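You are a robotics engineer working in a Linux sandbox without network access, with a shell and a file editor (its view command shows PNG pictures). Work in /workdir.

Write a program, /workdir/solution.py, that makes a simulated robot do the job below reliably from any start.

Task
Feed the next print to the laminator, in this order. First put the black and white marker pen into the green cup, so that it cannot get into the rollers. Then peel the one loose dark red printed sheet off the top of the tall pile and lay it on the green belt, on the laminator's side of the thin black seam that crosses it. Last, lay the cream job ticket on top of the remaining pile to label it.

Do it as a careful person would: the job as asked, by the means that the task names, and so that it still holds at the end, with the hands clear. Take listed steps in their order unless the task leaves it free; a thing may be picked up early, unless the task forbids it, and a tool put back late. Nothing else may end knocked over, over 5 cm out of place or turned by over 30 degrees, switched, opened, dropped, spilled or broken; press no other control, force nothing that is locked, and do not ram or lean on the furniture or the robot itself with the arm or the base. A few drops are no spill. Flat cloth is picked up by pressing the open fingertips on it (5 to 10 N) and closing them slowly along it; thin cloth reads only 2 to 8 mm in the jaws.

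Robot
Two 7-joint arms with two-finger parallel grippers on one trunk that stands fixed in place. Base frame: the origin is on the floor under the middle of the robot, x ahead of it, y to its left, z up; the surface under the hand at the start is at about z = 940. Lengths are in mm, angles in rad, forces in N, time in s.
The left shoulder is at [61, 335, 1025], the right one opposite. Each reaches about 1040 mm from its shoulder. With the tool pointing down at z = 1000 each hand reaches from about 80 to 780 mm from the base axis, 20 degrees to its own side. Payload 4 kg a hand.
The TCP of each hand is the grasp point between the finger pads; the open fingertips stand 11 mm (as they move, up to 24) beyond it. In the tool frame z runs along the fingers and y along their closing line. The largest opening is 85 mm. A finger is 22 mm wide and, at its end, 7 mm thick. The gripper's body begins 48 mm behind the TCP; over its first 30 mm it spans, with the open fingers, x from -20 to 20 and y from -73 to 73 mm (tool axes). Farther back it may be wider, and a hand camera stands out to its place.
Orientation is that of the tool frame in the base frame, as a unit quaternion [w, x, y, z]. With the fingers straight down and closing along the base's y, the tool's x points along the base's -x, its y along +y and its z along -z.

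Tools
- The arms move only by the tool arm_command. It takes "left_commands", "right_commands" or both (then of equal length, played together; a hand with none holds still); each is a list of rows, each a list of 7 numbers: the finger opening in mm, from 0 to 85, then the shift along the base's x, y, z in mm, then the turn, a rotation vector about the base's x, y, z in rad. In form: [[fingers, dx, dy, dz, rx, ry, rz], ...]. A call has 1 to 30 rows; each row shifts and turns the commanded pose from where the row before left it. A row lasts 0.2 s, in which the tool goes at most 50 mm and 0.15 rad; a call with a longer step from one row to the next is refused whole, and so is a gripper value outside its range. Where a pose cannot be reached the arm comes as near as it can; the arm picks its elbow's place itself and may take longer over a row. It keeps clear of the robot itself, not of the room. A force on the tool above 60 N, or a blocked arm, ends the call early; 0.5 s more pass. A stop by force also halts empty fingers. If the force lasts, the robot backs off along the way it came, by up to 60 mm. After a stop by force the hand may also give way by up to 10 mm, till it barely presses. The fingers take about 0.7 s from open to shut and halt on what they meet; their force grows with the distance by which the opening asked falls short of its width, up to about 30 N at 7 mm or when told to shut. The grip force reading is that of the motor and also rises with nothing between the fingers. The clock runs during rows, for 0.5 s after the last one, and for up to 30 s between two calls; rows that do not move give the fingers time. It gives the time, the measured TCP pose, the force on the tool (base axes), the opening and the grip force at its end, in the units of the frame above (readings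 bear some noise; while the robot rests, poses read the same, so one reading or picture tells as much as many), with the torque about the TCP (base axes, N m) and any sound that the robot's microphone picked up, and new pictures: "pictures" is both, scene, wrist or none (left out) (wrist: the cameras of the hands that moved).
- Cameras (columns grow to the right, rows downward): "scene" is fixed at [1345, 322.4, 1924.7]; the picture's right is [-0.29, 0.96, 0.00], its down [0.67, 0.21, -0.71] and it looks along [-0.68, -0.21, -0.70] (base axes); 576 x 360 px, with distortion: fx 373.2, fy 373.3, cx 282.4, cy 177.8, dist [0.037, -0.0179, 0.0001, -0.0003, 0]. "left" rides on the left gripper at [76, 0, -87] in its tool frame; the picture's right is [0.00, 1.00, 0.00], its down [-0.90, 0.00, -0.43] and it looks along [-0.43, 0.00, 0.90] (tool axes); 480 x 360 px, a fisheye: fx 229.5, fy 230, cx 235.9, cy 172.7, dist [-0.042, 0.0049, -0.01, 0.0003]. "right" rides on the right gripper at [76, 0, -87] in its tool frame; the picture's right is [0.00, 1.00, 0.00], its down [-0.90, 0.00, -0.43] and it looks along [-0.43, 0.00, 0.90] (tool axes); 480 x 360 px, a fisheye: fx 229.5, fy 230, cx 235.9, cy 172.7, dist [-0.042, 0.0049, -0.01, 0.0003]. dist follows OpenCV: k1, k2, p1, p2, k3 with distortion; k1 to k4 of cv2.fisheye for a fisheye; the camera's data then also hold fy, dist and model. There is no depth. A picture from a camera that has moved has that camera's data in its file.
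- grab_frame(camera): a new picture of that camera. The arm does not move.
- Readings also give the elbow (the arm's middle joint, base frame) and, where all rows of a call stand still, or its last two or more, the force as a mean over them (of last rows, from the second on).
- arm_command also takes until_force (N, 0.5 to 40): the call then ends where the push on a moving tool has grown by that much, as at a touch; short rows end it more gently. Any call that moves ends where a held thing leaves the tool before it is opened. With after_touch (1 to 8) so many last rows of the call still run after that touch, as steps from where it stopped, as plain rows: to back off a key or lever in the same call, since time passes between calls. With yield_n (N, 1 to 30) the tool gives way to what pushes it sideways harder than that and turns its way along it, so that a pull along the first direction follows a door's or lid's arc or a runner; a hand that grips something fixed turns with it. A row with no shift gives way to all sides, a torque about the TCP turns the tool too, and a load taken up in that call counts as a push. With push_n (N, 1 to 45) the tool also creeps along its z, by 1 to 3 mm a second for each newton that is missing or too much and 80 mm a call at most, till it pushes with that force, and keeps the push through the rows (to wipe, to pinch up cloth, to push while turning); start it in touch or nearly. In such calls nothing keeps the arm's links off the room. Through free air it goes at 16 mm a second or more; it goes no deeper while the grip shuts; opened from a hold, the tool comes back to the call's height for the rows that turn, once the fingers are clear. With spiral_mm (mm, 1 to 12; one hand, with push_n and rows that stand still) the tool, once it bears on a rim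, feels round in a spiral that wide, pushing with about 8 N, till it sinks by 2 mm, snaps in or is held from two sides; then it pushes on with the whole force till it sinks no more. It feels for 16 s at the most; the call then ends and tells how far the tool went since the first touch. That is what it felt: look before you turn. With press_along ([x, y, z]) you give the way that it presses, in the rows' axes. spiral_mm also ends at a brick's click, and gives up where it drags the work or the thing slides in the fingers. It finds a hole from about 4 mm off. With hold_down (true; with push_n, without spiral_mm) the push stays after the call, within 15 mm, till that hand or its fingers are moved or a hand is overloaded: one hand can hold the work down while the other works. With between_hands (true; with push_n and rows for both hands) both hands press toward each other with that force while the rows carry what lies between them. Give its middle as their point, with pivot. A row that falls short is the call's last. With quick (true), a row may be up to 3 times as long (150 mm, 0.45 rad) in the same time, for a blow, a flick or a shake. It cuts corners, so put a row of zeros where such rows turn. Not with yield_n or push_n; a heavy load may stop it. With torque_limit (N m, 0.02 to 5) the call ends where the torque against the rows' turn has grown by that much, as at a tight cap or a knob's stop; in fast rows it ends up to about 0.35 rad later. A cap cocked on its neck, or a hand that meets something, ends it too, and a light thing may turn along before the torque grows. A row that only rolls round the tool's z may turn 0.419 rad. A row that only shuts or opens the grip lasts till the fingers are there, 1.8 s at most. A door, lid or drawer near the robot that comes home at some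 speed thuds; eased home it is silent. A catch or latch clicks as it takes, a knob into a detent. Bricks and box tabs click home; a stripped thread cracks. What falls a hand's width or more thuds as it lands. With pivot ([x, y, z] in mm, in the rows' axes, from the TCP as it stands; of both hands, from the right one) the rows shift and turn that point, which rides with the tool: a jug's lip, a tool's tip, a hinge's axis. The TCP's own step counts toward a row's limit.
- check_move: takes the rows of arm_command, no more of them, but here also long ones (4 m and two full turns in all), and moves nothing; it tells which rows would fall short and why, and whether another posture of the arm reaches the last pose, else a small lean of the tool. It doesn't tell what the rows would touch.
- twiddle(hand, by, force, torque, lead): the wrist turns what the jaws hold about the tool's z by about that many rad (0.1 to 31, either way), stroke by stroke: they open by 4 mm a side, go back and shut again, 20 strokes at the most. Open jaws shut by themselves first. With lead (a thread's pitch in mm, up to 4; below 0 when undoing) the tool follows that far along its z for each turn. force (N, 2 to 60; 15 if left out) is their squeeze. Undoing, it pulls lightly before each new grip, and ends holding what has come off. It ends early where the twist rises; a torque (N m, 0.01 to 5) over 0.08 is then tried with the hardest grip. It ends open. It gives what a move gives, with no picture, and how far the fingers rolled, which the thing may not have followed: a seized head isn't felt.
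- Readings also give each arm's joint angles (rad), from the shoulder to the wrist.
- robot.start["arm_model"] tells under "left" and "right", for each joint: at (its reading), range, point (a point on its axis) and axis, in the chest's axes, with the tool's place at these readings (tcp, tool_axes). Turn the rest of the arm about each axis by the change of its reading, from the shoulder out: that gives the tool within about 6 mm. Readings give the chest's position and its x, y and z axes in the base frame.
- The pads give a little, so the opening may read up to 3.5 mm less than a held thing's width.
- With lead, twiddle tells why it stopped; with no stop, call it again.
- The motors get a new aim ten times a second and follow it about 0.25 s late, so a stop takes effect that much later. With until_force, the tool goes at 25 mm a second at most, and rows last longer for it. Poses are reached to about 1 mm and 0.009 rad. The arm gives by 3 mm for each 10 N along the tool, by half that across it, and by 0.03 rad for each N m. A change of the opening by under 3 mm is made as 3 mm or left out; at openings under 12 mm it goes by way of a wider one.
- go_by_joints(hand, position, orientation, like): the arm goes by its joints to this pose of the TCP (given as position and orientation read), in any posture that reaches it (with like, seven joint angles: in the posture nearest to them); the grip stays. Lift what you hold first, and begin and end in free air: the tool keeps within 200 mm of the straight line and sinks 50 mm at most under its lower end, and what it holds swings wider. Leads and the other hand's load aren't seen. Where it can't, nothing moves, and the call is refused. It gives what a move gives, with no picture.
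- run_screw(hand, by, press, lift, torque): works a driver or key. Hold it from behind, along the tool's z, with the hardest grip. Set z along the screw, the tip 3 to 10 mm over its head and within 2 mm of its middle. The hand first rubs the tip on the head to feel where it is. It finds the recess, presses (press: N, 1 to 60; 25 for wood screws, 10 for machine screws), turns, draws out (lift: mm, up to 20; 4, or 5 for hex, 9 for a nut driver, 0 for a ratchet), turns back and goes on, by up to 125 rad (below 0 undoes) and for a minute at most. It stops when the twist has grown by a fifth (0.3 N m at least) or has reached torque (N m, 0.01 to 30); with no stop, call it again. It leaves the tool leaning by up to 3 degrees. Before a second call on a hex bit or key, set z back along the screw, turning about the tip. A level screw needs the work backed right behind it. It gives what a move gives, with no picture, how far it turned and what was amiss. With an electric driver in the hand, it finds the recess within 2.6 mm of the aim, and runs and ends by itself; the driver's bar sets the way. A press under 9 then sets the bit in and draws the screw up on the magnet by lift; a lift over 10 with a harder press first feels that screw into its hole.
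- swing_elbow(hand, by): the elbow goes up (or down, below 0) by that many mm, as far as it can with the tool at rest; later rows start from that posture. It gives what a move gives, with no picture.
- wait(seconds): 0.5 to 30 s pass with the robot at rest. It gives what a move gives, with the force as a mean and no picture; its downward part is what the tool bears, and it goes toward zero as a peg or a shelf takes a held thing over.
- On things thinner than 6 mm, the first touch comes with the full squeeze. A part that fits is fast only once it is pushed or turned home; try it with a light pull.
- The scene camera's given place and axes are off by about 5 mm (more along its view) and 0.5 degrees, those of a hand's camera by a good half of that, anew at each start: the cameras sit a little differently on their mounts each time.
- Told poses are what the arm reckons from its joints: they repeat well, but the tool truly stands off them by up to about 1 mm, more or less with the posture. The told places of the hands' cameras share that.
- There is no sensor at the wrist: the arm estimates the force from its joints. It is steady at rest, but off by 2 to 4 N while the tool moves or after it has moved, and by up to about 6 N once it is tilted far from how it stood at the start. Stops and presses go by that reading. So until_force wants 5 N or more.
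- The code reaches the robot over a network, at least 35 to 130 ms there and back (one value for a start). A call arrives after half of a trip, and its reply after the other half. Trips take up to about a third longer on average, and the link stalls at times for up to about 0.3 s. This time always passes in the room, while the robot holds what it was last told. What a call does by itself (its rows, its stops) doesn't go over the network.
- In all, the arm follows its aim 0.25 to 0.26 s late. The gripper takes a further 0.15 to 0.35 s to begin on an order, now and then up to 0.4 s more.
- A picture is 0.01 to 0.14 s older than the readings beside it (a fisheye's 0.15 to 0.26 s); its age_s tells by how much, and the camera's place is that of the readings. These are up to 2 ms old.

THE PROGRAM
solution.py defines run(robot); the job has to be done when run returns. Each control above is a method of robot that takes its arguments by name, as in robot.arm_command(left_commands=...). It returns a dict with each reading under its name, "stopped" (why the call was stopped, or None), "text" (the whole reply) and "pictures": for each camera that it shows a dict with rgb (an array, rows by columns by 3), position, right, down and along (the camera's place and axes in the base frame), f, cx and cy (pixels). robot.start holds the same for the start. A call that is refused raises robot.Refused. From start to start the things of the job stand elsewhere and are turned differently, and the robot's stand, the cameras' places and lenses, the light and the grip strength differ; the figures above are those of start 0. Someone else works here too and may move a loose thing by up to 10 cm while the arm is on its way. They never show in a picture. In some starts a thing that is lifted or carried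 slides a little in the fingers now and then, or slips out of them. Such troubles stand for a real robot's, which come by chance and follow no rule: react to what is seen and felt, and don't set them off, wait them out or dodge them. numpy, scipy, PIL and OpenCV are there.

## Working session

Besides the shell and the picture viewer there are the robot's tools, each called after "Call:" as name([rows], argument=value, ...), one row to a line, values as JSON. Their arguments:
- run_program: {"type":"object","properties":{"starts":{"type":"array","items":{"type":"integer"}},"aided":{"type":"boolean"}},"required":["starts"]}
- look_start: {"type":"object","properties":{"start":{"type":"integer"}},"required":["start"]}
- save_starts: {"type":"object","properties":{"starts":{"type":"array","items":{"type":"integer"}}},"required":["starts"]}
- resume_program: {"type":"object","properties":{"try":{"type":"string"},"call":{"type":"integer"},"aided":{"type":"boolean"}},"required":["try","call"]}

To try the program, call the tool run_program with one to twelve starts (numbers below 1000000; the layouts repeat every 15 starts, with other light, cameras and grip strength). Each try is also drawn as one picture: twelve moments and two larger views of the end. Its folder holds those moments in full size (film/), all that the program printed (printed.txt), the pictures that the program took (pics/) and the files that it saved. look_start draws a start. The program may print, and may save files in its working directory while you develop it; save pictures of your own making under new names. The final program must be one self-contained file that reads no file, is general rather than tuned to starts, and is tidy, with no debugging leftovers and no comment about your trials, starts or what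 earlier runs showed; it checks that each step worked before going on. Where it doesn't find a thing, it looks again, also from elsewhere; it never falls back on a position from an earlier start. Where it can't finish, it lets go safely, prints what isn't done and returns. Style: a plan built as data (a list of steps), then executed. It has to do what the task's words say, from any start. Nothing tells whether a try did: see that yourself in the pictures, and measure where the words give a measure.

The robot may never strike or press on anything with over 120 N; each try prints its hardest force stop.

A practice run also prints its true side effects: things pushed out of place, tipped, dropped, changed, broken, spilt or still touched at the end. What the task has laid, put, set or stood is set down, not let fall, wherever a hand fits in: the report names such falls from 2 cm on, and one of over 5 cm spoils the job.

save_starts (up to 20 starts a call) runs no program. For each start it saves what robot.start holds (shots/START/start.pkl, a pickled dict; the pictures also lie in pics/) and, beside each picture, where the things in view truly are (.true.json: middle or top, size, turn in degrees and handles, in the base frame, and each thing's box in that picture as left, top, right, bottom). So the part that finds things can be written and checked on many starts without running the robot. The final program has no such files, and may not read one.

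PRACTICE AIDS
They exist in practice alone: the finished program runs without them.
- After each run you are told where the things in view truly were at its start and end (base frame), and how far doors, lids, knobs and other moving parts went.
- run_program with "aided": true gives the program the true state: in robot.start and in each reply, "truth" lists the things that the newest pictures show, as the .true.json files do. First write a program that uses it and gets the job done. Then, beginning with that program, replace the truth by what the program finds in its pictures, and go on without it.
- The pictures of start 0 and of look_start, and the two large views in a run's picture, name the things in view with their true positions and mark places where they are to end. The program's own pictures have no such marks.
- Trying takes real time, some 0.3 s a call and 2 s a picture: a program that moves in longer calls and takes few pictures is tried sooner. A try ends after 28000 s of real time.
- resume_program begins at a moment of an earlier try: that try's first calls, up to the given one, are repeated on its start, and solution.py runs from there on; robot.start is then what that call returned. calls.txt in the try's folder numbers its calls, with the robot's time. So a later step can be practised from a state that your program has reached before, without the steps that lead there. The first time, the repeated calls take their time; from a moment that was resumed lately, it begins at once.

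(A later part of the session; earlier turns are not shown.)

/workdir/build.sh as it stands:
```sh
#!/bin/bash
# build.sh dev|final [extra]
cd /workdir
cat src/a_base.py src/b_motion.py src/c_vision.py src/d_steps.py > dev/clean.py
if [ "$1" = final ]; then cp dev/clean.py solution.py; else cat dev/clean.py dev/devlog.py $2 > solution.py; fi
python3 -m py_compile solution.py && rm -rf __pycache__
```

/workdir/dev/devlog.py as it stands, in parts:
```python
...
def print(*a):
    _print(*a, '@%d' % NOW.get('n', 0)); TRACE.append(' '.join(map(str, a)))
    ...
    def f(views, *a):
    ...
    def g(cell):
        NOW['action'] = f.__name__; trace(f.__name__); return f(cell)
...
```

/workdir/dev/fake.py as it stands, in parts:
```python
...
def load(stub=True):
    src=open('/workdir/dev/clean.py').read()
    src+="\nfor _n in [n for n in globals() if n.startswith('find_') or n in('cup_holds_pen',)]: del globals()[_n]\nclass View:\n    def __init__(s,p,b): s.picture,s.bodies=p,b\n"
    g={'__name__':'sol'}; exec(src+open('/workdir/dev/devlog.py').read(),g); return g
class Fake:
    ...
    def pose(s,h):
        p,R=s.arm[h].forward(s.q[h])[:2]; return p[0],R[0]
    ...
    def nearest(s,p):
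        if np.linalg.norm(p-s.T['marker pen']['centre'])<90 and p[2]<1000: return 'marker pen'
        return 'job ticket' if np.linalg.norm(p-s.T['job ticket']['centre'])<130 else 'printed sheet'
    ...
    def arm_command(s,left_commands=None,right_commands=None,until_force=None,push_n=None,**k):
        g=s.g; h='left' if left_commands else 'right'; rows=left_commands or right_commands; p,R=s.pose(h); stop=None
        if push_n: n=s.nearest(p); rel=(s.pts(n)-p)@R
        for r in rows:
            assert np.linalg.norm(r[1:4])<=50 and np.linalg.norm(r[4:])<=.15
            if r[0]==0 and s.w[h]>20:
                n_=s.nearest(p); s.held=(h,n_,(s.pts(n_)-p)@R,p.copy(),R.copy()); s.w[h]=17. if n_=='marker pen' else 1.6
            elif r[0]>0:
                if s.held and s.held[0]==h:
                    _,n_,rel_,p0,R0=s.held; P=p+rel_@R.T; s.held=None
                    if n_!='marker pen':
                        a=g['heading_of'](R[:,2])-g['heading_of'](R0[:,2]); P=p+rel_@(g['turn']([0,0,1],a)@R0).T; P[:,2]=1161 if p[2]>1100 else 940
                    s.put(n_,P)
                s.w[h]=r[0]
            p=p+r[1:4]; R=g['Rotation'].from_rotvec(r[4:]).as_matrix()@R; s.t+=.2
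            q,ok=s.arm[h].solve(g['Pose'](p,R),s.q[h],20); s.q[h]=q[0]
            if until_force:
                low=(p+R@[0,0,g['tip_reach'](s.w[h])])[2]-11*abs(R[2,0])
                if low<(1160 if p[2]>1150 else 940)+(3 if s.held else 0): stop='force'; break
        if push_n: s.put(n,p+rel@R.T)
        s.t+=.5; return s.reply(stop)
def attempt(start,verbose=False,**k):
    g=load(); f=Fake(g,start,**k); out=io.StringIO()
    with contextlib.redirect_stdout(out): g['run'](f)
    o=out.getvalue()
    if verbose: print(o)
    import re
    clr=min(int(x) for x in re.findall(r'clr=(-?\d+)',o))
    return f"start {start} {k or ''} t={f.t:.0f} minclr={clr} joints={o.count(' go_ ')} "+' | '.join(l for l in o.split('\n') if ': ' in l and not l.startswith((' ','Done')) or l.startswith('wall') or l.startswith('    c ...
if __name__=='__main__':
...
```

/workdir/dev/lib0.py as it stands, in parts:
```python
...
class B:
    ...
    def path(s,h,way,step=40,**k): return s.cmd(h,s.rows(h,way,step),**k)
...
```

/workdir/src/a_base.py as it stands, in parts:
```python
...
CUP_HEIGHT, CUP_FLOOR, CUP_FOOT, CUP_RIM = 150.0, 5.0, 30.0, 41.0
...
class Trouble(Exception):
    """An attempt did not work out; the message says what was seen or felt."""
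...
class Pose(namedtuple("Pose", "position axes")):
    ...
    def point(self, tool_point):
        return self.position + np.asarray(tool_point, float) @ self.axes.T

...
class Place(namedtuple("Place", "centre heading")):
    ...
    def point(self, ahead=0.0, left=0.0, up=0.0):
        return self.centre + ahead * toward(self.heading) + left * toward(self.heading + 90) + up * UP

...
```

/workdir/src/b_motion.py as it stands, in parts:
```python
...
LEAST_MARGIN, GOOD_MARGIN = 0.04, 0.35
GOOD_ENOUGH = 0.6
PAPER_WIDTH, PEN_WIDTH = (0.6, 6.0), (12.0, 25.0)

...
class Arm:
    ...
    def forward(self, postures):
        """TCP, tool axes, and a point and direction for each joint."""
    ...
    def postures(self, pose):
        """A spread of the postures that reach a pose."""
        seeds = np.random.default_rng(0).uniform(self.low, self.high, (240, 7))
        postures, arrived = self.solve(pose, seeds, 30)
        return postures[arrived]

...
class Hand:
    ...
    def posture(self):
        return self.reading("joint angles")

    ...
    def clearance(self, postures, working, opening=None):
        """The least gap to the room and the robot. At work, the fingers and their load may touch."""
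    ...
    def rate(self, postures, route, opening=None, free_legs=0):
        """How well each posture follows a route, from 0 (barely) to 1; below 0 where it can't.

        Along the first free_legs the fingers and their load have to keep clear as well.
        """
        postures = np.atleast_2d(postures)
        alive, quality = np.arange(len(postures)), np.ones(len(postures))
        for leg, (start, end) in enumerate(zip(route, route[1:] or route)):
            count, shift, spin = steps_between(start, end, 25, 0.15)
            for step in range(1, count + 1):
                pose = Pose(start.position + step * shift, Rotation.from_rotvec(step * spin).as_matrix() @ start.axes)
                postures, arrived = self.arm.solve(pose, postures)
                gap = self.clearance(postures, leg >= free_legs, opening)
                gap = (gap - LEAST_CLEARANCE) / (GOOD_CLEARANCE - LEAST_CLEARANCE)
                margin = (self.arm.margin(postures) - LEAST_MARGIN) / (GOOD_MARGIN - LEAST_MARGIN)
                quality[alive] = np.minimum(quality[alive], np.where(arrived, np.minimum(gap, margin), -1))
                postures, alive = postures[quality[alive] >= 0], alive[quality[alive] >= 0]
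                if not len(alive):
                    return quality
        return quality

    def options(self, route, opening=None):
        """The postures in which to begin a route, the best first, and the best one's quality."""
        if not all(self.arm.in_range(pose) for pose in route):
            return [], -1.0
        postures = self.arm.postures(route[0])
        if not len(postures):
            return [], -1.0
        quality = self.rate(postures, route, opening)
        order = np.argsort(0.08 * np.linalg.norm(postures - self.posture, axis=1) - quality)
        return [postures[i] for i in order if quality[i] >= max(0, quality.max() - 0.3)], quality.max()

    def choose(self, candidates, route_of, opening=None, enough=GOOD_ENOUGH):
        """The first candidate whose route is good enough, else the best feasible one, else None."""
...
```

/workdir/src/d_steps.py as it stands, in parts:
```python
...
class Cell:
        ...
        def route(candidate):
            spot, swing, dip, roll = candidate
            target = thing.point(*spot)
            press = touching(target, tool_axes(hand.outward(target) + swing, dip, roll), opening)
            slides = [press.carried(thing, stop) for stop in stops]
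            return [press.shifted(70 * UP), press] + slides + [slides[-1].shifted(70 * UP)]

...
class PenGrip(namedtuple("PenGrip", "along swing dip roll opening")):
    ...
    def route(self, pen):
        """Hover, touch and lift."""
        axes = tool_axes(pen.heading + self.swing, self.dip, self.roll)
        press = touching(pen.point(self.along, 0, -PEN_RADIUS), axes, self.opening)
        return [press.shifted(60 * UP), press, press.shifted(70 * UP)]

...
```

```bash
    """Look for the cup from where the right hand is, and tell whether it is where it was."""
    expected = cell.cup
    seen = cell.spot(find_cup, [cell.look(cell.right)], Area(expected, (130, 130)))
    if seen:
        cell.note_cup(seen)
    return seen is not None and seen.distance(expected) < 15


def locate_cup(cell):
    cell.note_cup(cell.seek("cup", find_cup, cell.right, [Area(cell.cup, (150, 150))], [cell.look(cell.right)]))


def stand_pen_in_cup(cell):
    hand = cell.right
    near, tip = sorted(hand.load[[0, -1], :3], key=np.linalg.norm)
    slant = np.degrees(np.arctan2(*(tip - near)[[0, 2]]))

    def route(swing):
        cup = Place(cell.cup.centre, hand.outward(cell.cup.centre) + swing)
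        axes = tool_axes(cup.heading, 90 - slant + PEN_LEAN)
        stops = [cup.point(0, 0, CUP_HEIGHT + 25), cup.point(-3, 0, 80), cup.point(-10, 0, CUP_FLOOR + 9)]
        poses = [Pose.placing(tip, stop, axes) for stop in stops]
        return poses + [poses[-1].shifted(70 * UP)]

    for _ in range(4):
        swing = hand.choose(sorted(range(-165, 181, 15), key=abs), route, 20, 0.4)
        if swing is None:
            raise Trouble("there is no way into the cup")
        hand.enter(route(swing))
        if cup_stands_still(cell):
            above, halfway, *_ = route(swing)
            hand.move([above, halfway], 20)
            if cup_stands_still(cell):
                break
            hand.move([above], 20)
        locate_cup(cell)
    else:
        raise Trouble("the cup does not stay in one place")
    *_, bottom, away = route(swing)
    hand.feel_toward(bottom, 5)
    hand.release(28)
    hand.move([away], 15)


def look_into_cup(cell):
    for _ in range(3):
        expected = cell.cup
        view = cell.look_at(cell.right, expected.point(up=CUP_HEIGHT), 230, 35)
        cell.note_cup(cell.seek("cup", find_cup, cell.right, [Area(expected, (150, 150))], [view]))
        if cell.cup.distance(expected) < 25:
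            cell.pen_in_cup = cup_holds_pen(view, cell.cup)
            return


# ---------------------------------------------------------------- the papers

PAPER_OPENING, EDGE_GAP = 30.0, 11.0


def take_by_faces(hand, route):
    """Move the open fingers above and below an overhanging edge, and shut them."""
    hand.enter(route, PAPER_OPENING)
    if hand.feel_toward(route[1], 5, 7):
        if np.linalg.norm(hand.pose.position - route[1].position) > 15:
            hand.move(route[:1], 15)
            raise Trouble("the fingers met something in front of the paper")
        hand.move([hand.pose.shifted(-4 * route[1].axes[:, 2])])
    try:
        hand.grip(PAPER_WIDTH)
    except Trouble:
        let_paper_go(hand, route[:1])
        raise


def let_paper_go(hand, route):
    hand.release(18)
    hand.move(route, 15)


# ---------------------------------------------------------------- the sheet

SHEET_OVERHANG = 48.0
# Share of the way to the belt, height above the belt, and slope of the held edge.
PEEL = [(0.0, 260, 20), (0.39, 250, 10), (0.69, 180, 5), (0.84, 140, 25), (0.98, 72, 38), (1.0, 45, 42)]


def sheet_goal(cell):
    return Place(cell.belt.point(SHEET_SIZE[0] / 2 + 48, BELT_WIDTH / 2), cell.belt.heading)


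def slide_sheet_over_edge(cell):
    """With the left fingertips, slide the top sheet until its side overhangs the belt."""
    goal = Place(cell.pile.point(0, -SHEET_OVERHANG), cell.pile.heading)
    for _ in range(4):
        cell.park(cell.left)
        cell.sheet = cell.seek("sheet", find_sheet, cell.left, [Area(goal, (150, 170))], [cell.look(cell.left)])
        if lies_within(cell.sheet, SHEET_SIZE, goal, (-290, 290), (-200, 200)):
            return cell.park(cell.left)
        cell.drag(cell.left, cell.sheet, [goal], [(-110, 20), (-60, 60), (-160, 0)], 70)
    raise Trouble("the sheet does not slide with the fingers")


def peel_sheet_onto_belt(cell):
    hand, sheet = cell.right, cell.sheet
    # The trailing part drags on the pile, which leaves the sheet short of the hand's aim and turned.
    goal = Place(sheet_goal(cell).point(4, 4), cell.belt.heading - 2)

    def route(candidate):
        steep, along, skew, roll = candidate
        overhang = -cell.pile.local(sheet.point(along))[1]
        depth = min(overhang - EDGE_GAP, 37) - tip_reach(0)
        hold = Pose(sheet.point(along, depth - SHEET_SIZE[1] / 2), tool_axes(sheet.heading + 90 + skew, 5, roll))
        end = hold.carried(sheet, goal).shifted(9 * steep * toward(goal.heading + 90))
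        poses = [hold.shifted(-60 * hold.axes[:, 2] * [1, 1, 0]), hold]
        for share, height, slope in PEEL:
            position = hold.position + share * (end.position - hold.position)
            slope *= 1 + (steep - 1) * share
            axes = turn(toward(goal.heading), -slope) @ turn(UP, share * (goal.heading - sheet.heading)) @ hold.axes
            poses.append(Pose(np.r_[position[:2], BENCH_Z + height], axes))
        back = poses[-1].shifted(-42 * poses[-1].axes[:, 2])
        return poses + [back, back.shifted(30 * UP + 15 * toward(goal.heading + 120))]

    candidates = itertools.product((1.0, 1.3), (0, 50, -50, -100), (-15, 0, -30), (-90, 90))
    choice = hand.choose(candidates, route, PAPER_OPENING, 0.15)
    if choice is None:
        raise Trouble("there is no way from the pile to the belt")
    poses = route(choice)
    take_by_faces(hand, poses)
    hand.move(poses[2:-2], 15)
    let_paper_go(hand, poses[-2:])


def look_at_belt(cell):
    goal = sheet_goal(cell)
    for ahead, left in ((-60, 0), (-150, -80)):
        view = cell.look_at(cell.right, goal.point(ahead, left), 480, 40)
        seen = cell.spot(find_sheet, [view], Area(goal, (200, 220)))
        if seen:
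            cell.sheet = seen
            return


def sheet_is_off_pile(cell):
    return cell.sheet.centre[2] < PILE_Z


def square_sheet(cell):
    cell.drag(cell.right, cell.sheet, [sheet_goal(cell)], [(-100, -60), (-160, -20), (-100, -120), (0, -120)], 80)


def sheet_is_beyond_seam(cell):
    return lies_within(cell.sheet, SHEET_SIZE, cell.belt, (15, SHEET_SIZE[0] + 85), (-3, BELT_WIDTH + 3))


# ---------------------------------------------------------------- the ticket

TICKET_OVERHANG = 46.0


def slide_ticket_over_edge(cell):
    """Slide the ticket to the free stretch of the bench's edge beside the right arm."""
    hand, edge = cell.right, cell.bench_edge
    left = edge.local(hand.arm.shoulder)[1] - 240
    goal = Place(edge.point(TICKET_SIZE[0] / 2 - TICKET_OVERHANG, left), edge.heading)
    stops = [Place(edge.point(115, left + 80), edge.heading), goal]
    cell.park(hand)
    for _ in range(4):
        areas = [cell.bench_area(), cell.belt_area()]
        cell.ticket = cell.seek("ticket", find_ticket, hand, areas, [cell.look(hand)]).facing(edge.heading)
        if lies_within(cell.ticket, TICKET_SIZE, goal, (-88, 86), (-85, 85)):
            return
        cell.drag(hand, cell.ticket, stops, [(22, 0), (0, 0)], 45, find_ticket)
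    raise Trouble("the ticket does not slide with the fingers")


def carry_ticket_to_pile(cell):
    hand, edge = cell.right, cell.bench_edge
    across = edge.local(cell.ticket.point(-TICKET_SIZE[0] / 2))[1]

    def route(candidate):
        skew, roll, spot = candidate
        hold = Pose.placing([0, 0, tip_reach(0)], edge.point(-EDGE_GAP - 0.2 * skew, across),
                            tool_axes(edge.heading + skew, 8, roll))
        target = cell.pile.point(*spot, 28)
        heading = hand.outward(target)
        down = Pose(target, tool_axes(heading, 35, roll))
        back = down.shifted(-85 * toward(heading) + 5 * UP)
        return [hold.shifted(-60 * hold.axes[:, 2] * [1, 1, 0]), hold,
                Pose(hold.position + 70 * toward(edge.heading) + 110 * UP, tool_axes(edge.heading + skew, 35, roll)),
                Pose(edge.point(110, -120, 250), tool_axes(edge.heading + 50, 45, roll)),
                Pose(edge.point(130, 150, 320), tool_axes(edge.heading + 55, 40, roll)),
                down.shifted(110 * UP - 100 * toward(heading)), down.shifted(70 * UP - 20 * toward(heading)),
                down, back, back.shifted(60 * UP - 20 * toward(heading))]

    candidates = itertools.product((30, 15), (-90, 90), ((-80, -70), (-130, -90)))
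    choice = hand.choose(candidates, route, 18, 0.05)
    if choice is None:
        raise Trouble("there is no way from the ticket's edge to the pile")
    poses = route(choice)
    take_by_faces(hand, poses)
    hand.move(poses[2:3], 15)
    hand.move(poses[3:-3], 28)
    hand.move(poses[-3:-2], 12)
    let_paper_go(hand, poses[-2:-1])
    hand.move(poses[-1:])


def look_at_pile(cell):
    cell.park(cell.right)
    cell.park(cell.left)
    cell.ticket = cell.spot(find_ticket, [cell.look(cell.left)], cell.pile_area())
    if cell.ticket is None:
        view = cell.look_at(cell.left, cell.pile.point(-40, -40), 300, 20)
        cell.ticket = cell.spot(find_ticket, [view], cell.pile_area())
        cell.park(cell.left)


def ticket_is_on_pile(cell):
    return cell.ticket is not None and cell.ticket.centre[2] >= PILE_Z


def centre_ticket(cell):
    goal = Place(cell.pile.point(-60), cell.ticket.heading)
    inward = cell.ticket.local(goal.centre)[:2]
    cell.drag(cell.left, cell.ticket, [goal], [15 * inward / np.linalg.norm(inward)], 30, find_ticket)


def ticket_is_clear_of_edges(cell):
    return ticket_is_on_pile(cell) and lies_within(cell.ticket, TICKET_SIZE, cell.pile, *np.outer(SHEET_SIZE, [-0.5, 0.5]))


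# ---------------------------------------------------------------- the plan

def park_hands(cell):
    for hand in cell.hands:
        cell.park(hand)


def put_down(hand):
    """Set down what a hand holds, where it was taken or else on what is below, and open the fingers."""
    if hand.holding:
        with contextlib.suppress(Trouble):
            if hand.way_back:
                hand.enter(hand.way_back)
        with contextlib.suppress(Trouble):
            hand.feel_toward(Pose(np.r_[hand.pose.position[:2], BENCH_Z + 20], hand.pose.axes), 8)
    hand.release(max(hand.opening, 28))


def free_hands(cell):
    for hand in cell.hands:
        with contextlib.suppress(Trouble):
            put_down(hand)
        with contextlib.suppress(Trouble):
            hand.rise(min(hand.pose.position[2] + 70, TRAVEL_Z))
    for hand in cell.hands:
        with contextlib.suppress(Trouble):
            cell.park(hand)


# A step's actions are followed by its inspection, and repeated until its aim holds.
Step = namedtuple("Step", "aim actions inspection holds attempts")

PLAN = [
    Step("survey the bench", [raise_hands], map_bench, lambda cell: cell.surveyed, 2),
    Step("put the marker pen into the cup", [locate_pen, bring_pen_into_reach, take_pen, stand_pen_in_cup],
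         look_into_cup, lambda cell: cell.pen_in_cup, 9),
    Step("peel the printed sheet off the pile onto the belt", [slide_sheet_over_edge, peel_sheet_onto_belt],
         look_at_belt, sheet_is_off_pile, 4),
    Step("have the sheet lie wholly on the belt, beyond the seam", [square_sheet],
         look_at_belt, sheet_is_beyond_seam, 4),
    Step("lay the job ticket on the pile", [slide_ticket_over_edge, carry_ticket_to_pile],
         look_at_pile, ticket_is_on_pile, 5),
    Step("have the ticket lie wholly on the pile", [centre_ticket],
         look_at_pile, ticket_is_clear_of_edges, 3),
]


def carry_out(cell, step):
    for _ in range(step.attempts):
        if step.holds(cell):
            break
        for actions in (step.actions, [step.inspection]):
            try:
                for action in actions:
                    action(cell)
            except Trouble as trouble:
                print(f"While trying to {step.aim}: {trouble}")
                free_hands(cell)
    return step.holds(cell)


def run(robot):
    cell = Cell(robot)
    for index, step in enumerate(PLAN):
        if not carry_out(cell, step):
            free_hands(cell)
            print("Not done:", "; ".join(rest.aim for rest in PLAN[index:]))
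            return
    print("Done.")
EOF
sed -i 's/^import itertools/import contextlib\nimport itertools/' src/a_base.py
python3 - <<'EOF'
p='/workdir/src/d_steps.py'; s=open(p).read()
s=s.replace('''def park_hands(cell):
    for hand in cell.hands:
        cell.park(hand)


''','')
open(p,'w').write(s)
p='/workdir/dev/devlog.py'; s=open(p).read()
a=s.index("_view = Cell.view"); b=s.index("def _P(")
s=s[:a]+'''_look = Cell.look
VIEWS = []
def _logged_look(self, hand):
    v = _look(self, hand); v.index = len(VIEWS)
    VIEWS.append(dict(call=NOW.get('n'), bodies=np.concatenate([h.body() for h in self.hands]), truth={k: {q: t[q] for q in ('centre', 'yaw', 'tilt', 'own_corners') if q in t} for k, t in TRUTH.items() if k in MAIN}, action=NOW.get('action'), pose=tuple(hand.pose), load=hand.load))
    return v
Cell.look = _logged_look
MAIN = ('marker pen', 'green plastic cup', 'job ticket', 'printed sheet', 'water bottle')
SC = []
_match = match
def match(*a):
    r = _match(*a); SC.append(round(float(r[1]), 2)); return r
'''+s[b:]
a=s.index("def _flat("); b=s.index("def _act(")
s=s[:a]+'''def _in(p, area): return p if np.all(np.abs(area.middle.local(p.centre)[:2]) <= np.add(area.span, 6)) else None
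def _flat(n, z, area): return _in(_at(_P(TRUTH[n]), z), area) if abs(TRUTH[n]['centre'][2] - z) < 15 else None
STUBS = dict(
    find_sheet=lambda v, a, s: _flat('printed sheet', a.middle.centre[2], a), find_ticket=lambda v, a, s: _flat('job ticket', a.middle.centre[2], a),
    find_seam=lambda *a: _belt(), find_bench_edge=lambda *a: Place(_belt().point(-248), 0.0),
    find_bottle=lambda *a: _at(_P(TRUTH['water bottle']), BENCH_Z), find_cup=lambda v, a, s: _in(_at(_P(TRUTH['green plastic cup']), BENCH_Z), a),
    find_pen=lambda v, a, s: _flat('marker pen', BENCH_Z + PEN_RADIUS, a),
    cup_holds_pen=lambda *a: _P(TRUTH['marker pen']).distance(_P(TRUTH['green plastic cup'])) < 30)
def _wrap(name):
    real = globals().get(name)
    def f(views, *a):
        t0 = _time.time(); SC.clear(); out = (real or STUBS[name])(views, *a)
        idx = [v.index for v in (views if isinstance(views, list) else [views])]
        LOG.append((name, idx, a, out))
        err = ''
        if real and TRUTH:
            try:
                s = STUBS[name](views, *a)
                err = f'ERR {(out.centre - s.centre)[:2]} {wrap(out.heading - s.heading, 360 if name == "find_pen" else 180) * (name not in ("find_cup", "find_bottle")):.1f}' if isinstance(out, Place) and s else '' if bool(s) == bool(out) else 'MISMATCH'
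            except KeyError: err = 'no truth'
        trace('   ', name, idx, (out.centre, round(float(out.heading), 1)) if isinstance(out, Place) else out, 'score', SC[:1], err)
        return out
    globals()[name] = f
for _n in STUBS: _wrap(_n)
_choose = Hand.choose
def _traced_choose(self, *a):
    t0 = _time.time(); c = _choose(self, *a)
    if not isinstance(c, Pose): trace('    choose', self.side, c, '%.1fs' % (_time.time() - t0))
    return c
Hand.choose = _traced_choose
'''+s[b:]
s=s.replace("check=_act(s.check)","inspection=_act(s.inspection)").replace("n in ('marker pen', 'green plastic cup', 'job ticket', 'printed sheet', 'water bottle') and","n in MAIN and")
open(p,'w').write(s)
p='/workdir/dev/fake.py'; s=open(p).read()
s=s.replace("""if ': ' in l and not l.startswith((' ','Done')) or l.startswith('wall'))""","""if ': ' in l and not l.startswith((' ','Done')) or l.startswith('wall') or l.startswith('    choose') and 'None' not in l).replace('    choose ','').replace('PenGrip','').replace('While trying to ','')""")
open(p,'w').write(s)
EOF
./build.sh dev && (python3 dev/fake.py 0 1 2 3 4 5 6 7 > /tmp/f1 2>&1 & python3 dev/fake.py 8 9 10 11 12 13 14 > /tmp/f2 2>&1; wait; cat /tmp/f1 /tmp/f2 | sed -E 's/(along|swing|dip|roll|opening)=//g' | cut -c1-520)
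```

```text
start 0  t=163 minclr=17 joints=27 right (-47.5, 0, 40, 180, 46) 0.1s | right (-47.5, 0, 40, 180, 46) 0.1s | right 30 1.1s | left ((-110, 20), 0, 75, 180) 0.1s | right (1.0, 0, 0, -90) 0.4s | peel the printed sheet off the pile onto the belt: the fingers met something in front of the paper @44 | right (1.0, 0, 0, -90) 0.4s | peel the printed sheet off the pile onto the belt: the fingers met something in front of the paper @59 | right (1.0, 0, 0, -90) 0.4s | peel the printed sheet off the pile onto the belt: the fin
start 1  t=188 minclr=17 joints=33 right (-47.5, 0, 40, 180, 46) 0.1s | right (-47.5, 0, 40, 180, 46) 0.1s | right 30 0.4s | left ((-110, 20), 0, 75, 180) 0.1s | right (1.0, 50, -15, -90) 0.8s | peel the printed sheet off the pile onto the belt: the fingers met something in front of the paper @52 | right (1.0, 50, -15, -90) 0.8s | peel the printed sheet off the pile onto the belt: the fingers met something in front of the paper @65 | right (1.0, 50, -15, -90) 0.8s | peel the printed sheet off the pile onto the belt
start 2  t=184 minclr=17 joints=29 right ((0, 158, 50, 180, 59.2), 0) 0.1s | right (47.5, 180, 40, 180, 46) 0.1s | right 15 0.9s | left ((-110, 20), 0, 75, 180) 0.1s | right (1.0, 0, 0, -90) 0.4s | peel the printed sheet off the pile onto the belt: the fingers met something in front of the paper @61 | right (1.0, 0, 0, -90) 0.4s | peel the printed sheet off the pile onto the belt: the fingers met something in front of the paper @73 | right (1.0, 0, 0, -90) 0.4s | peel the printed sheet off the pile onto the belt: t
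start 3  t=158 minclr=17 joints=24 right (47.5, 180, 40, 180, 46) 0.1s | right (47.5, 180, 40, 180, 46) 0.1s | right 15 0.9s | left ((-110, 20), 0, 75, 180) 0.1s | right (1.0, 0, 0, -90) 0.4s | peel the printed sheet off the pile onto the belt: the fingers met something in front of the paper @49 | right (1.0, 0, 0, -90) 0.4s | peel the printed sheet off the pile onto the belt: the fingers met something in front of the paper @59 | right (1.0, 0, 0, -90) 0.4s | peel the printed sheet off the pile onto the belt: the f
start 4  t=179 minclr=17 joints=30 right (-47.5, 0, 40, 180, 46) 0.1s | right (-47.5, 0, 40, 180, 46) 0.1s | right -30 1.2s | left ((-110, 20), 0, 75, 180) 0.1s | right (1.0, 0, 0, -90) 0.4s | peel the printed sheet off the pile onto the belt: the fingers met something in front of the paper @48 | right (1.0, 0, 0, -90) 0.4s | peel the printed sheet off the pile onto the belt: the fingers met something in front of the paper @60 | right (1.0, 0, 0, -90) 0.4s | peel the printed sheet off the pile onto the belt: the fi
start 5  t=161 minclr=17 joints=27 right (47.5, 180, 40, 180, 46) 0.1s | right (47.5, 180, 40, 180, 46) 0.1s | right 30 0.6s | left ((-110, 20), 0, 75, 180) 0.1s | right (1.0, 0, 0, -90) 0.4s | peel the printed sheet off the pile onto the belt: the fingers met something in front of the paper @45 | right (1.0, 0, 0, -90) 0.4s | peel the printed sheet off the pile onto the belt: the fingers met something in front of the paper @58 | right (1.0, 0, 0, -90) 0.4s | peel the printed sheet off the pile onto the belt: the f
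start 6  t=162 minclr=17 joints=26 right (47.5, 180, 40, 180, 46) 0.1s | right (47.5, 180, 40, 180, 46) 0.1s | right -15 0.7s | left ((-110, 20), 0, 75, 180) 0.1s | right (1.0, 0, 0, -90) 0.3s | peel the printed sheet off the pile onto the belt: the fingers met something in front of the paper @45 | right (1.0, 0, 0, -90) 0.3s | peel the printed sheet off the pile onto the belt: the fingers met something in front of the paper @57 | right (1.0, 0, 0, -90) 0.3s | peel the printed sheet off the pile onto the belt: the 
start 7  t=225 minclr=15 joints=39 right ((0, -45, 50, 180, 73.0), 0) 0.3s | put the marker pen into the cup: neither end of the pen can be taken @28 | right ((0, 0, 90, 0, 46.0), 0) 0.1s | right (-47.5, 0, 40, 180, 46) 0.1s | right -75 0.6s | left ((-110, 20), 0, 75, 180) 0.1s | right (1.0, 0, 0, -90) 0.4s | peel the printed sheet off the pile onto the belt: the fingers met something in front of the paper @86 | right (1.0, 0, 0, -90) 0.4s | peel the printed sheet off the pile onto the belt: the fingers met somethi
start 8  t=192 minclr=17 joints=32 right ((0, 0, 90, 0, 46.0), 0) 0.1s | right (47.5, 180, 40, 180, 46) 0.1s | right 0 0.8s | left ((-110, 20), 0, 75, 180) 0.1s | right (1.0, 0, 0, -90) 0.4s | peel the printed sheet off the pile onto the belt: the fingers met something in front of the paper @64 | right (1.0, 0, 0, -90) 0.4s | peel the printed sheet off the pile onto the belt: the fingers met something in front of the paper @76 | right (1.0, 0, 0, -90) 0.4s | peel the printed sheet off the pile onto the belt: the fi
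start 9  t=182 minclr=17 joints=26 right ((0, 0, 70, 180, 46.0), 0) 0.1s | right (-47.5, 0, 40, 180, 46) 0.1s | right 0 0.6s | left ((-110, 20), 0, 75, 180) 0.1s | right (1.3, 50, -15, -90) 3.0s | peel the printed sheet off the pile onto the belt: the fingers met something in front of the paper @62 | right (1.3, 50, -15, -90) 2.9s | peel the printed sheet off the pile onto the belt: the fingers met something in front of the paper @75 | right (1.3, 50, -15, -90) 3.0s | peel the printed sheet off the pile onto the be
start 10  t=187 minclr=17 joints=30 right ((0, 0, 70, 180, 46.0), 0) 0.1s | right (-47.5, 0, 40, 180, 46) 0.1s | right -15 1.0s | left ((-110, 20), 0, 75, 180) 0.1s | right (1.0, 0, 0, -90) 0.4s | peel the printed sheet off the pile onto the belt: the fingers met something in front of the paper @62 | right (1.0, 0, 0, -90) 0.4s | peel the printed sheet off the pile onto the belt: the fingers met something in front of the paper @74 | right (1.0, 0, 0, -90) 0.4s | peel the printed sheet off the pile onto the belt: th
start 11  t=161 minclr=17 joints=28 right (47.5, 180, 40, 180, 46) 0.0s | right (47.5, 180, 40, 180, 46) 0.1s | right 0 0.8s | left ((-110, 20), 0, 75, 180) 0.1s | right (1.0, 0, 0, -90) 0.4s | peel the printed sheet off the pile onto the belt: the fingers met something in front of the paper @47 | right (1.0, 0, 0, -90) 0.4s | peel the printed sheet off the pile onto the belt: the fingers met something in front of the paper @59 | right (1.0, 0, 0, -90) 0.4s | peel the printed sheet off the pile onto the belt: the f
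start 12  t=159 minclr=18 joints=19 right (-47.5, 0, 40, 180, 46) 0.1s | right (-47.5, 0, 40, 180, 46) 0.1s | right 15 1.0s | left ((-110, 20), 0, 75, 180) 0.1s | right (1.0, 0, 0, -90) 0.4s | peel the printed sheet off the pile onto the belt: the fingers met something in front of the paper @50 | right (1.0, 0, 0, -90) 0.4s | peel the printed sheet off the pile onto the belt: the fingers met something in front of the paper @61 | right (1.0, 0, 0, -90) 0.4s | peel the printed sheet off the pile onto the belt: the fi
start 13  t=172 minclr=17 joints=32 right (-47.5, 0, 40, 180, 46) 0.0s | right (-47.5, 0, 40, 180, 46) 0.0s | right 15 0.9s | left ((-110, 20), 0, 75, 180) 0.1s | right (1.0, 0, 0, -90) 0.4s | peel the printed sheet off the pile onto the belt: the fingers met something in front of the paper @47 | right (1.0, 0, 0, -90) 0.4s | peel the printed sheet off the pile onto the belt: the fingers met something in front of the paper @61 | right (1.0, 0, 0, -90) 0.4s | peel the printed sheet off the pile onto the belt: the fi
start 14  t=160 minclr=17 joints=21 right (47.5, 180, 40, 180, 46) 0.1s | right (47.5, 180, 40, 180, 46) 0.1s | right -30 0.9s | left ((-110, 20), 0, 75, 180) 0.1s | right (1.0, 0, 0, -90) 0.4s | peel the printed sheet off the pile onto the belt: the fingers met something in front of the paper @50 | right (1.0, 0, 0, -90) 0.4s | peel the printed sheet off the pile onto the belt: the fingers met something in front of the paper @63 | right (1.0, 0, 0, -90) 0.4s | peel the printed sheet off the pile onto the belt: the
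```

```bash
cd /workdir && python3 - <<'EOF'
p='/workdir/dev/fake.py'; s=open(p).read()
s=s.replace("            if until_force:\n","            if until_force and r[3]<-1.5:\n")
s=s.replace("n_=s.nearest(p); s.held=","n_=s.nearest(p)\n                if n_=='marker pen':\n                    t=s.T[n_]; m=g['wrap'](g['heading_of'](R[:,1])+90-t['yaw'],180); t['yaw']=t['yaw']+m\n                s.held=")
a=s.index("    return f\"start {start}")
s=s[:a]+'''    T=[l.replace('While trying to ','')[:90] for l in o.split('\\n') if l.startswith(('While','Not done'))]
    C=[re.sub(r'[a-z]+=|PenGrip| ','',l[10:].rsplit(' ',1)[0]) for l in o.split('\\n') if l.startswith('    choose') and 'None' not in l and ('(Pen' in l or ch)]
    return f"{start} {k or ''} t={f.t:.0f} clr={clr} {' '.join(C)} {' | '.join(T[:2])} {len(T) or ''}"
if __name__=='__main__':
    for a in sys.argv[1:]: print(attempt(int(a),len(sys.argv)==2,ch=True),flush=True)
'''
s=s.replace("def attempt(start,verbose=False,**k):\n    g=load();","def attempt(start,verbose=False,ch=False,steps=9,**k):\n    g=load(); del g['PLAN'][steps:];")
open(p,'w').write(s)
EOF
cat > dev/rnd.py <<'EOF'
import sys; sys.path.insert(0,'/workdir/dev')
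from fake import *
rng=np.random.default_rng(int(sys.argv[1])); OFF={0:(0,0),1:(50,0),3:(0,-50),9:(50,-50)}; n=0
for i in range(int(sys.argv[2])):
    st=[0,1,3,9][i%4]; o=OFF[st]
    pen=(round(rng.uniform(400,780)+o[0]),round(rng.uniform(-110,225)+o[1]),round(rng.uniform(-180,180)))
    if pen[1]-o[1]+67*abs(np.sin(np.radians(pen[2])))>245: continue
    while 1:
        c=rng.uniform([420,-420],[690,-174])
        if np.hypot(*(c-[495,-335]))>92: break
    cup=(round(c[0]+o[0]),round(c[1]+o[1])); r=attempt(st,pen=pen,cup=cup,steps=3); n+=1
    if ':' in r.split('}')[1]: print(r[:230],flush=True)
print('n',n)
EOF
(python3 dev/fake.py 0 1 2 3 4 5 6 7 > /tmp/f1 2>&1 & python3 dev/fake.py 8 9 10 11 12 13 14 > /tmp/f2 2>&1; wait; cat /tmp/f1 /tmp/f2 | sed -E 's/left\(\(-110,20\),0,75,180\)//; s/right//g; s/,40,180,46//g' | cut -c1-220); (timeout 450 python3 dev/rnd.py 1 32 > /tmp/r1 2>&1 & timeout 450 python3 dev/rnd.py 2 32 > /tmp/r2 2>&1; wait; cat /tmp/r1 /tmp/r2)
```

```text
0  t=166 clr=12 (-47.5,0) (-47.5,0) 30  (1.0,0,0,-90) ((-100,-60),0,75,180) ((22,0),0,90,0) (30,-90,(-80,-70))  
1  t=180 clr=12 (-47.5,0) (-47.5,0) 30  (1.0,50,-15,-90) ((-100,-60),0,75,180) ((22,0),0,75,180) (30,-90,(-80,-70))  
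2  t=190 clr=12 ((0,158,50,180,59.2),0) (47.5,180) 15  (1.0,0,0,-90) ((-100,-60),0,75,180) ((22,0),0,90,180) (30,-90,(-80,-70))  
3  t=167 clr=12 (47.5,180) (47.5,180) 15  (1.0,0,0,-90) ((-100,-60),0,75,180) ((22,0),0,90,180) (30,-90,(-80,-70))  
4  t=187 clr=12 (-47.5,0) (-47.5,0) -30  (1.0,0,0,-90) ((-100,-60),0,75,180) ((22,0),0,90,0) (30,-90,(-80,-70))  
5  t=166 clr=12 (47.5,180) (47.5,180) 30  (1.0,0,0,-90) ((-100,-60),0,75,180) ((22,0),0,90,180) (30,-90,(-80,-70))  
6  t=166 clr=12 (47.5,180) (47.5,180) -15  (1.0,0,0,-90) ((-100,-60),0,75,180) ((22,0),0,90,180) (30,-90,(-80,-70))  
7  t=180 clr=12 ((0,-45,50,180,73.0),0) (-47.5,0) -75  (1.0,0,0,-90) ((-100,-60),0,75,180) ((22,0),0,90,180) (30,-90,(-80,-70))  
8  t=194 clr=12 ((0,0,90,0,46.0),0) (47.5,180) 0  (1.0,0,0,-90) ((-100,-60),0,75,180) ((22,0),0,90,180) (30,-90,(-80,-70))  
9  t=188 clr=12 ((0,0,70,180,46.0),0) (-47.5,0) 0  (1.3,50,-15,-90) ((-100,-60),0,75,180) ((22,0),0,75,180) (30,-90,(-80,-70))  
10  t=192 clr=12 ((0,0,70,180,46.0),0) (-47.5,0) -15  (1.0,0,0,-90) ((-100,-60),0,75,180) ((22,0),0,90,180) (30,-90,(-80,-70))  
11  t=162 clr=12 (47.5,180) (47.5,180) 0  (1.0,0,0,-90) ((-100,-60),0,75,180) ((22,0),0,90,180) (30,-90,(-80,-70))  
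12  t=179 clr=12 (-47.5,0) (-47.5,0) 15  (1.0,0,0,-90) ((-100,-60),0,75,180) ((22,0),0,90,180) (30,-90,(-80,-70))  
13  t=172 clr=12 (-47.5,0) (-47.5,0) 15  (1.0,0,0,-90) ((-100,-60),0,75,180) ((22,0),0,90,180) (30,-90,(-80,-70))  
14  t=185 clr=12 (47.5,180) (47.5,180) -30  (1.0,0,0,-90) ((-100,-60),0,75,180) ((22,0),0,90,180) (30,-90,(-80,-70))  
1 {'pen': (799, 167, 139), 'cup': (648, -360)} t=396 clr=23 right((0,225,35,180,73.0),0) put the marker pen into the cup: there is no way into the cup @38 | put the marker pen into the cup: there is no way into the cup @55 10
0 {'pen': (551, -108, -86), 'cup': (591, -326)} t=361 clr=26 right((0,0,90,0,46.0),0) put the marker pen into the cup: there is no way into the cup @36 | put the marker pen into the cup: there is no way into the cup @55 10
n 29
9 {'pen': (806, 91, 27), 'cup': (637, -345)} t=346 clr=26  put the marker pen into the cup: the right arm has no clear way there @22 | put the marker pen into the cup: the right arm has no clear way there @40 10
n 28
```

```bash
cd /workdir && python3 - <<'EOF'
p='/workdir/src/d_steps.py'; s=open(p).read()
s=s.replace('''    def route(swing):
        cup = Place''','''    def route(candidate):
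        height, swing = candidate
        cup = Place''')
s=s.replace("cup.point(-10, 0, CUP_FLOOR + 9)]","cup.point(-10, 0, CUP_FLOOR + height)]")
s=s.replace('''        swing = hand.choose(sorted(range(-165, 181, 15), key=abs), route, 20, 0.4)
        if swing is None:
            raise Trouble("there is no way into the cup")
''','''        choices = (hand.choose([(height, swing) for swing in swings], route, 20, 0.4) for height in (9, 22, 36))
        choice = next(filter(None, choices), None)
        if choice is None:
            raise Trouble("there is no way into the cup")
''')
s=s.replace("route(swing)","route(choice)")
s=s.replace("    slant = np.degrees(np.arctan2(*(tip - near)[[0, 2]]))\n","    slant = np.degrees(np.arctan2(*(tip - near)[[0, 2]]))\n    swings = sorted(range(-165, 181, 15), key=abs)\n")
open(p,'w').write(s)
EOF
./build.sh dev; python3 - <<'EOF'
import sys; sys.path.insert(0,'/workdir/dev')
from fake import *
print(attempt(1,pen=(799,167,139),cup=(648,-360),steps=3,ch=True)[:300]); print(attempt(0,pen=(551,-108,-86),cup=(591,-326),steps=3,ch=True)[:300])
g=load(); del g['PLAN'][2:]; g['PLAN'][1]=g['PLAN'][1]._replace(attempts=1); f=Fake(g,9,pen=(806,91,27),cup=(637,-345))
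jp=g['Hand'].joint_path
def j(self,goal):
    r=jp(self,goal)
    if r is None: print('nopath',self.pose.position.round(),self.arm.forward(goal)[0].round(),self.clearance(np.array([self.posture,goal]),False).round(),self.posture.round(1).tolist(),goal.round(1).tolist(),file=sys.stderr)
    return r
g['Hand'].joint_path=j
with contextlib.redirect_stdout(io.StringIO()) as o: g['run'](f)
print([l[:100] for l in o.getvalue().split('\n') if 'choose' in l or 'While' in l])
EOF
```

```text
1 {'pen': (799, 167, 139), 'cup': (648, -360)} t=133 clr=10 right((0,225,35,180,73.0),0) right(47.5,180,40,180,46) right(22,60) left((-110,20),0,75,180) right(1.0,50,-15,-90)  
0 {'pen': (551, -108, -86), 'cup': (591, -326)} t=116 clr=9 right((0,0,90,0,46.0),0) right(47.5,180,40,180,46) right(22,-75) left((-110,20),0,75,180) right(1.0,0,0,-90)  
['    choose right PenGrip(along=-47.5, swing=0, dip=40, roll=180, opening=46) 0.1s', '    choose right PenGrip(along=-47.5, swing=0, dip=40, roll=180, opening=46) 0.1s', '    choose right (9, -60) 0.5s', 'While trying to put the marker pen into the cup: the right arm has no clear way there @22']
```

```bash
cd /workdir && python3 - <<'EOF'
p='/workdir/src/b_motion.py'; s=open(p).read()
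s=s.replace("GOOD_ENOUGH = 0.6\n","GOOD_ENOUGH, TOLERABLE = 0.6, -0.1\n")
s=s.replace("postures, alive = postures[quality[alive] >= 0], alive[quality[alive] >= 0]","going = quality[alive] >= TOLERABLE\n                postures, alive = postures[going], alive[going]")
s=s.replace("quality[i] >= max(0, quality.max() - 0.3)]","quality[i] >= max(TOLERABLE, quality.max() - 0.3)]")
s=s.replace("from 0 (barely) to 1; below 0 where it can't.","from 0 (barely) to 1; below TOLERABLE where it can't.")
open(p,'w').write(s)
EOF
./build.sh dev; python3 - <<'EOF'
import sys; sys.path.insert(0,'/workdir/dev')
from fake import *
print(attempt(9,pen=(806,91,27),cup=(637,-345),ch=True)[:300])
EOF
```

```text
9 {'pen': (806, 91, 27), 'cup': (637, -345)} t=167 clr=8 right(-47.5,0,40,180,46) right(-47.5,0,40,180,46) right(9,-60) left((-110,20),0,75,180) right(1.0,50,-15,-90) right((-100,-60),0,75,180) right((22,0),0,75,180) right(30,-90,(-80,-70))  
```

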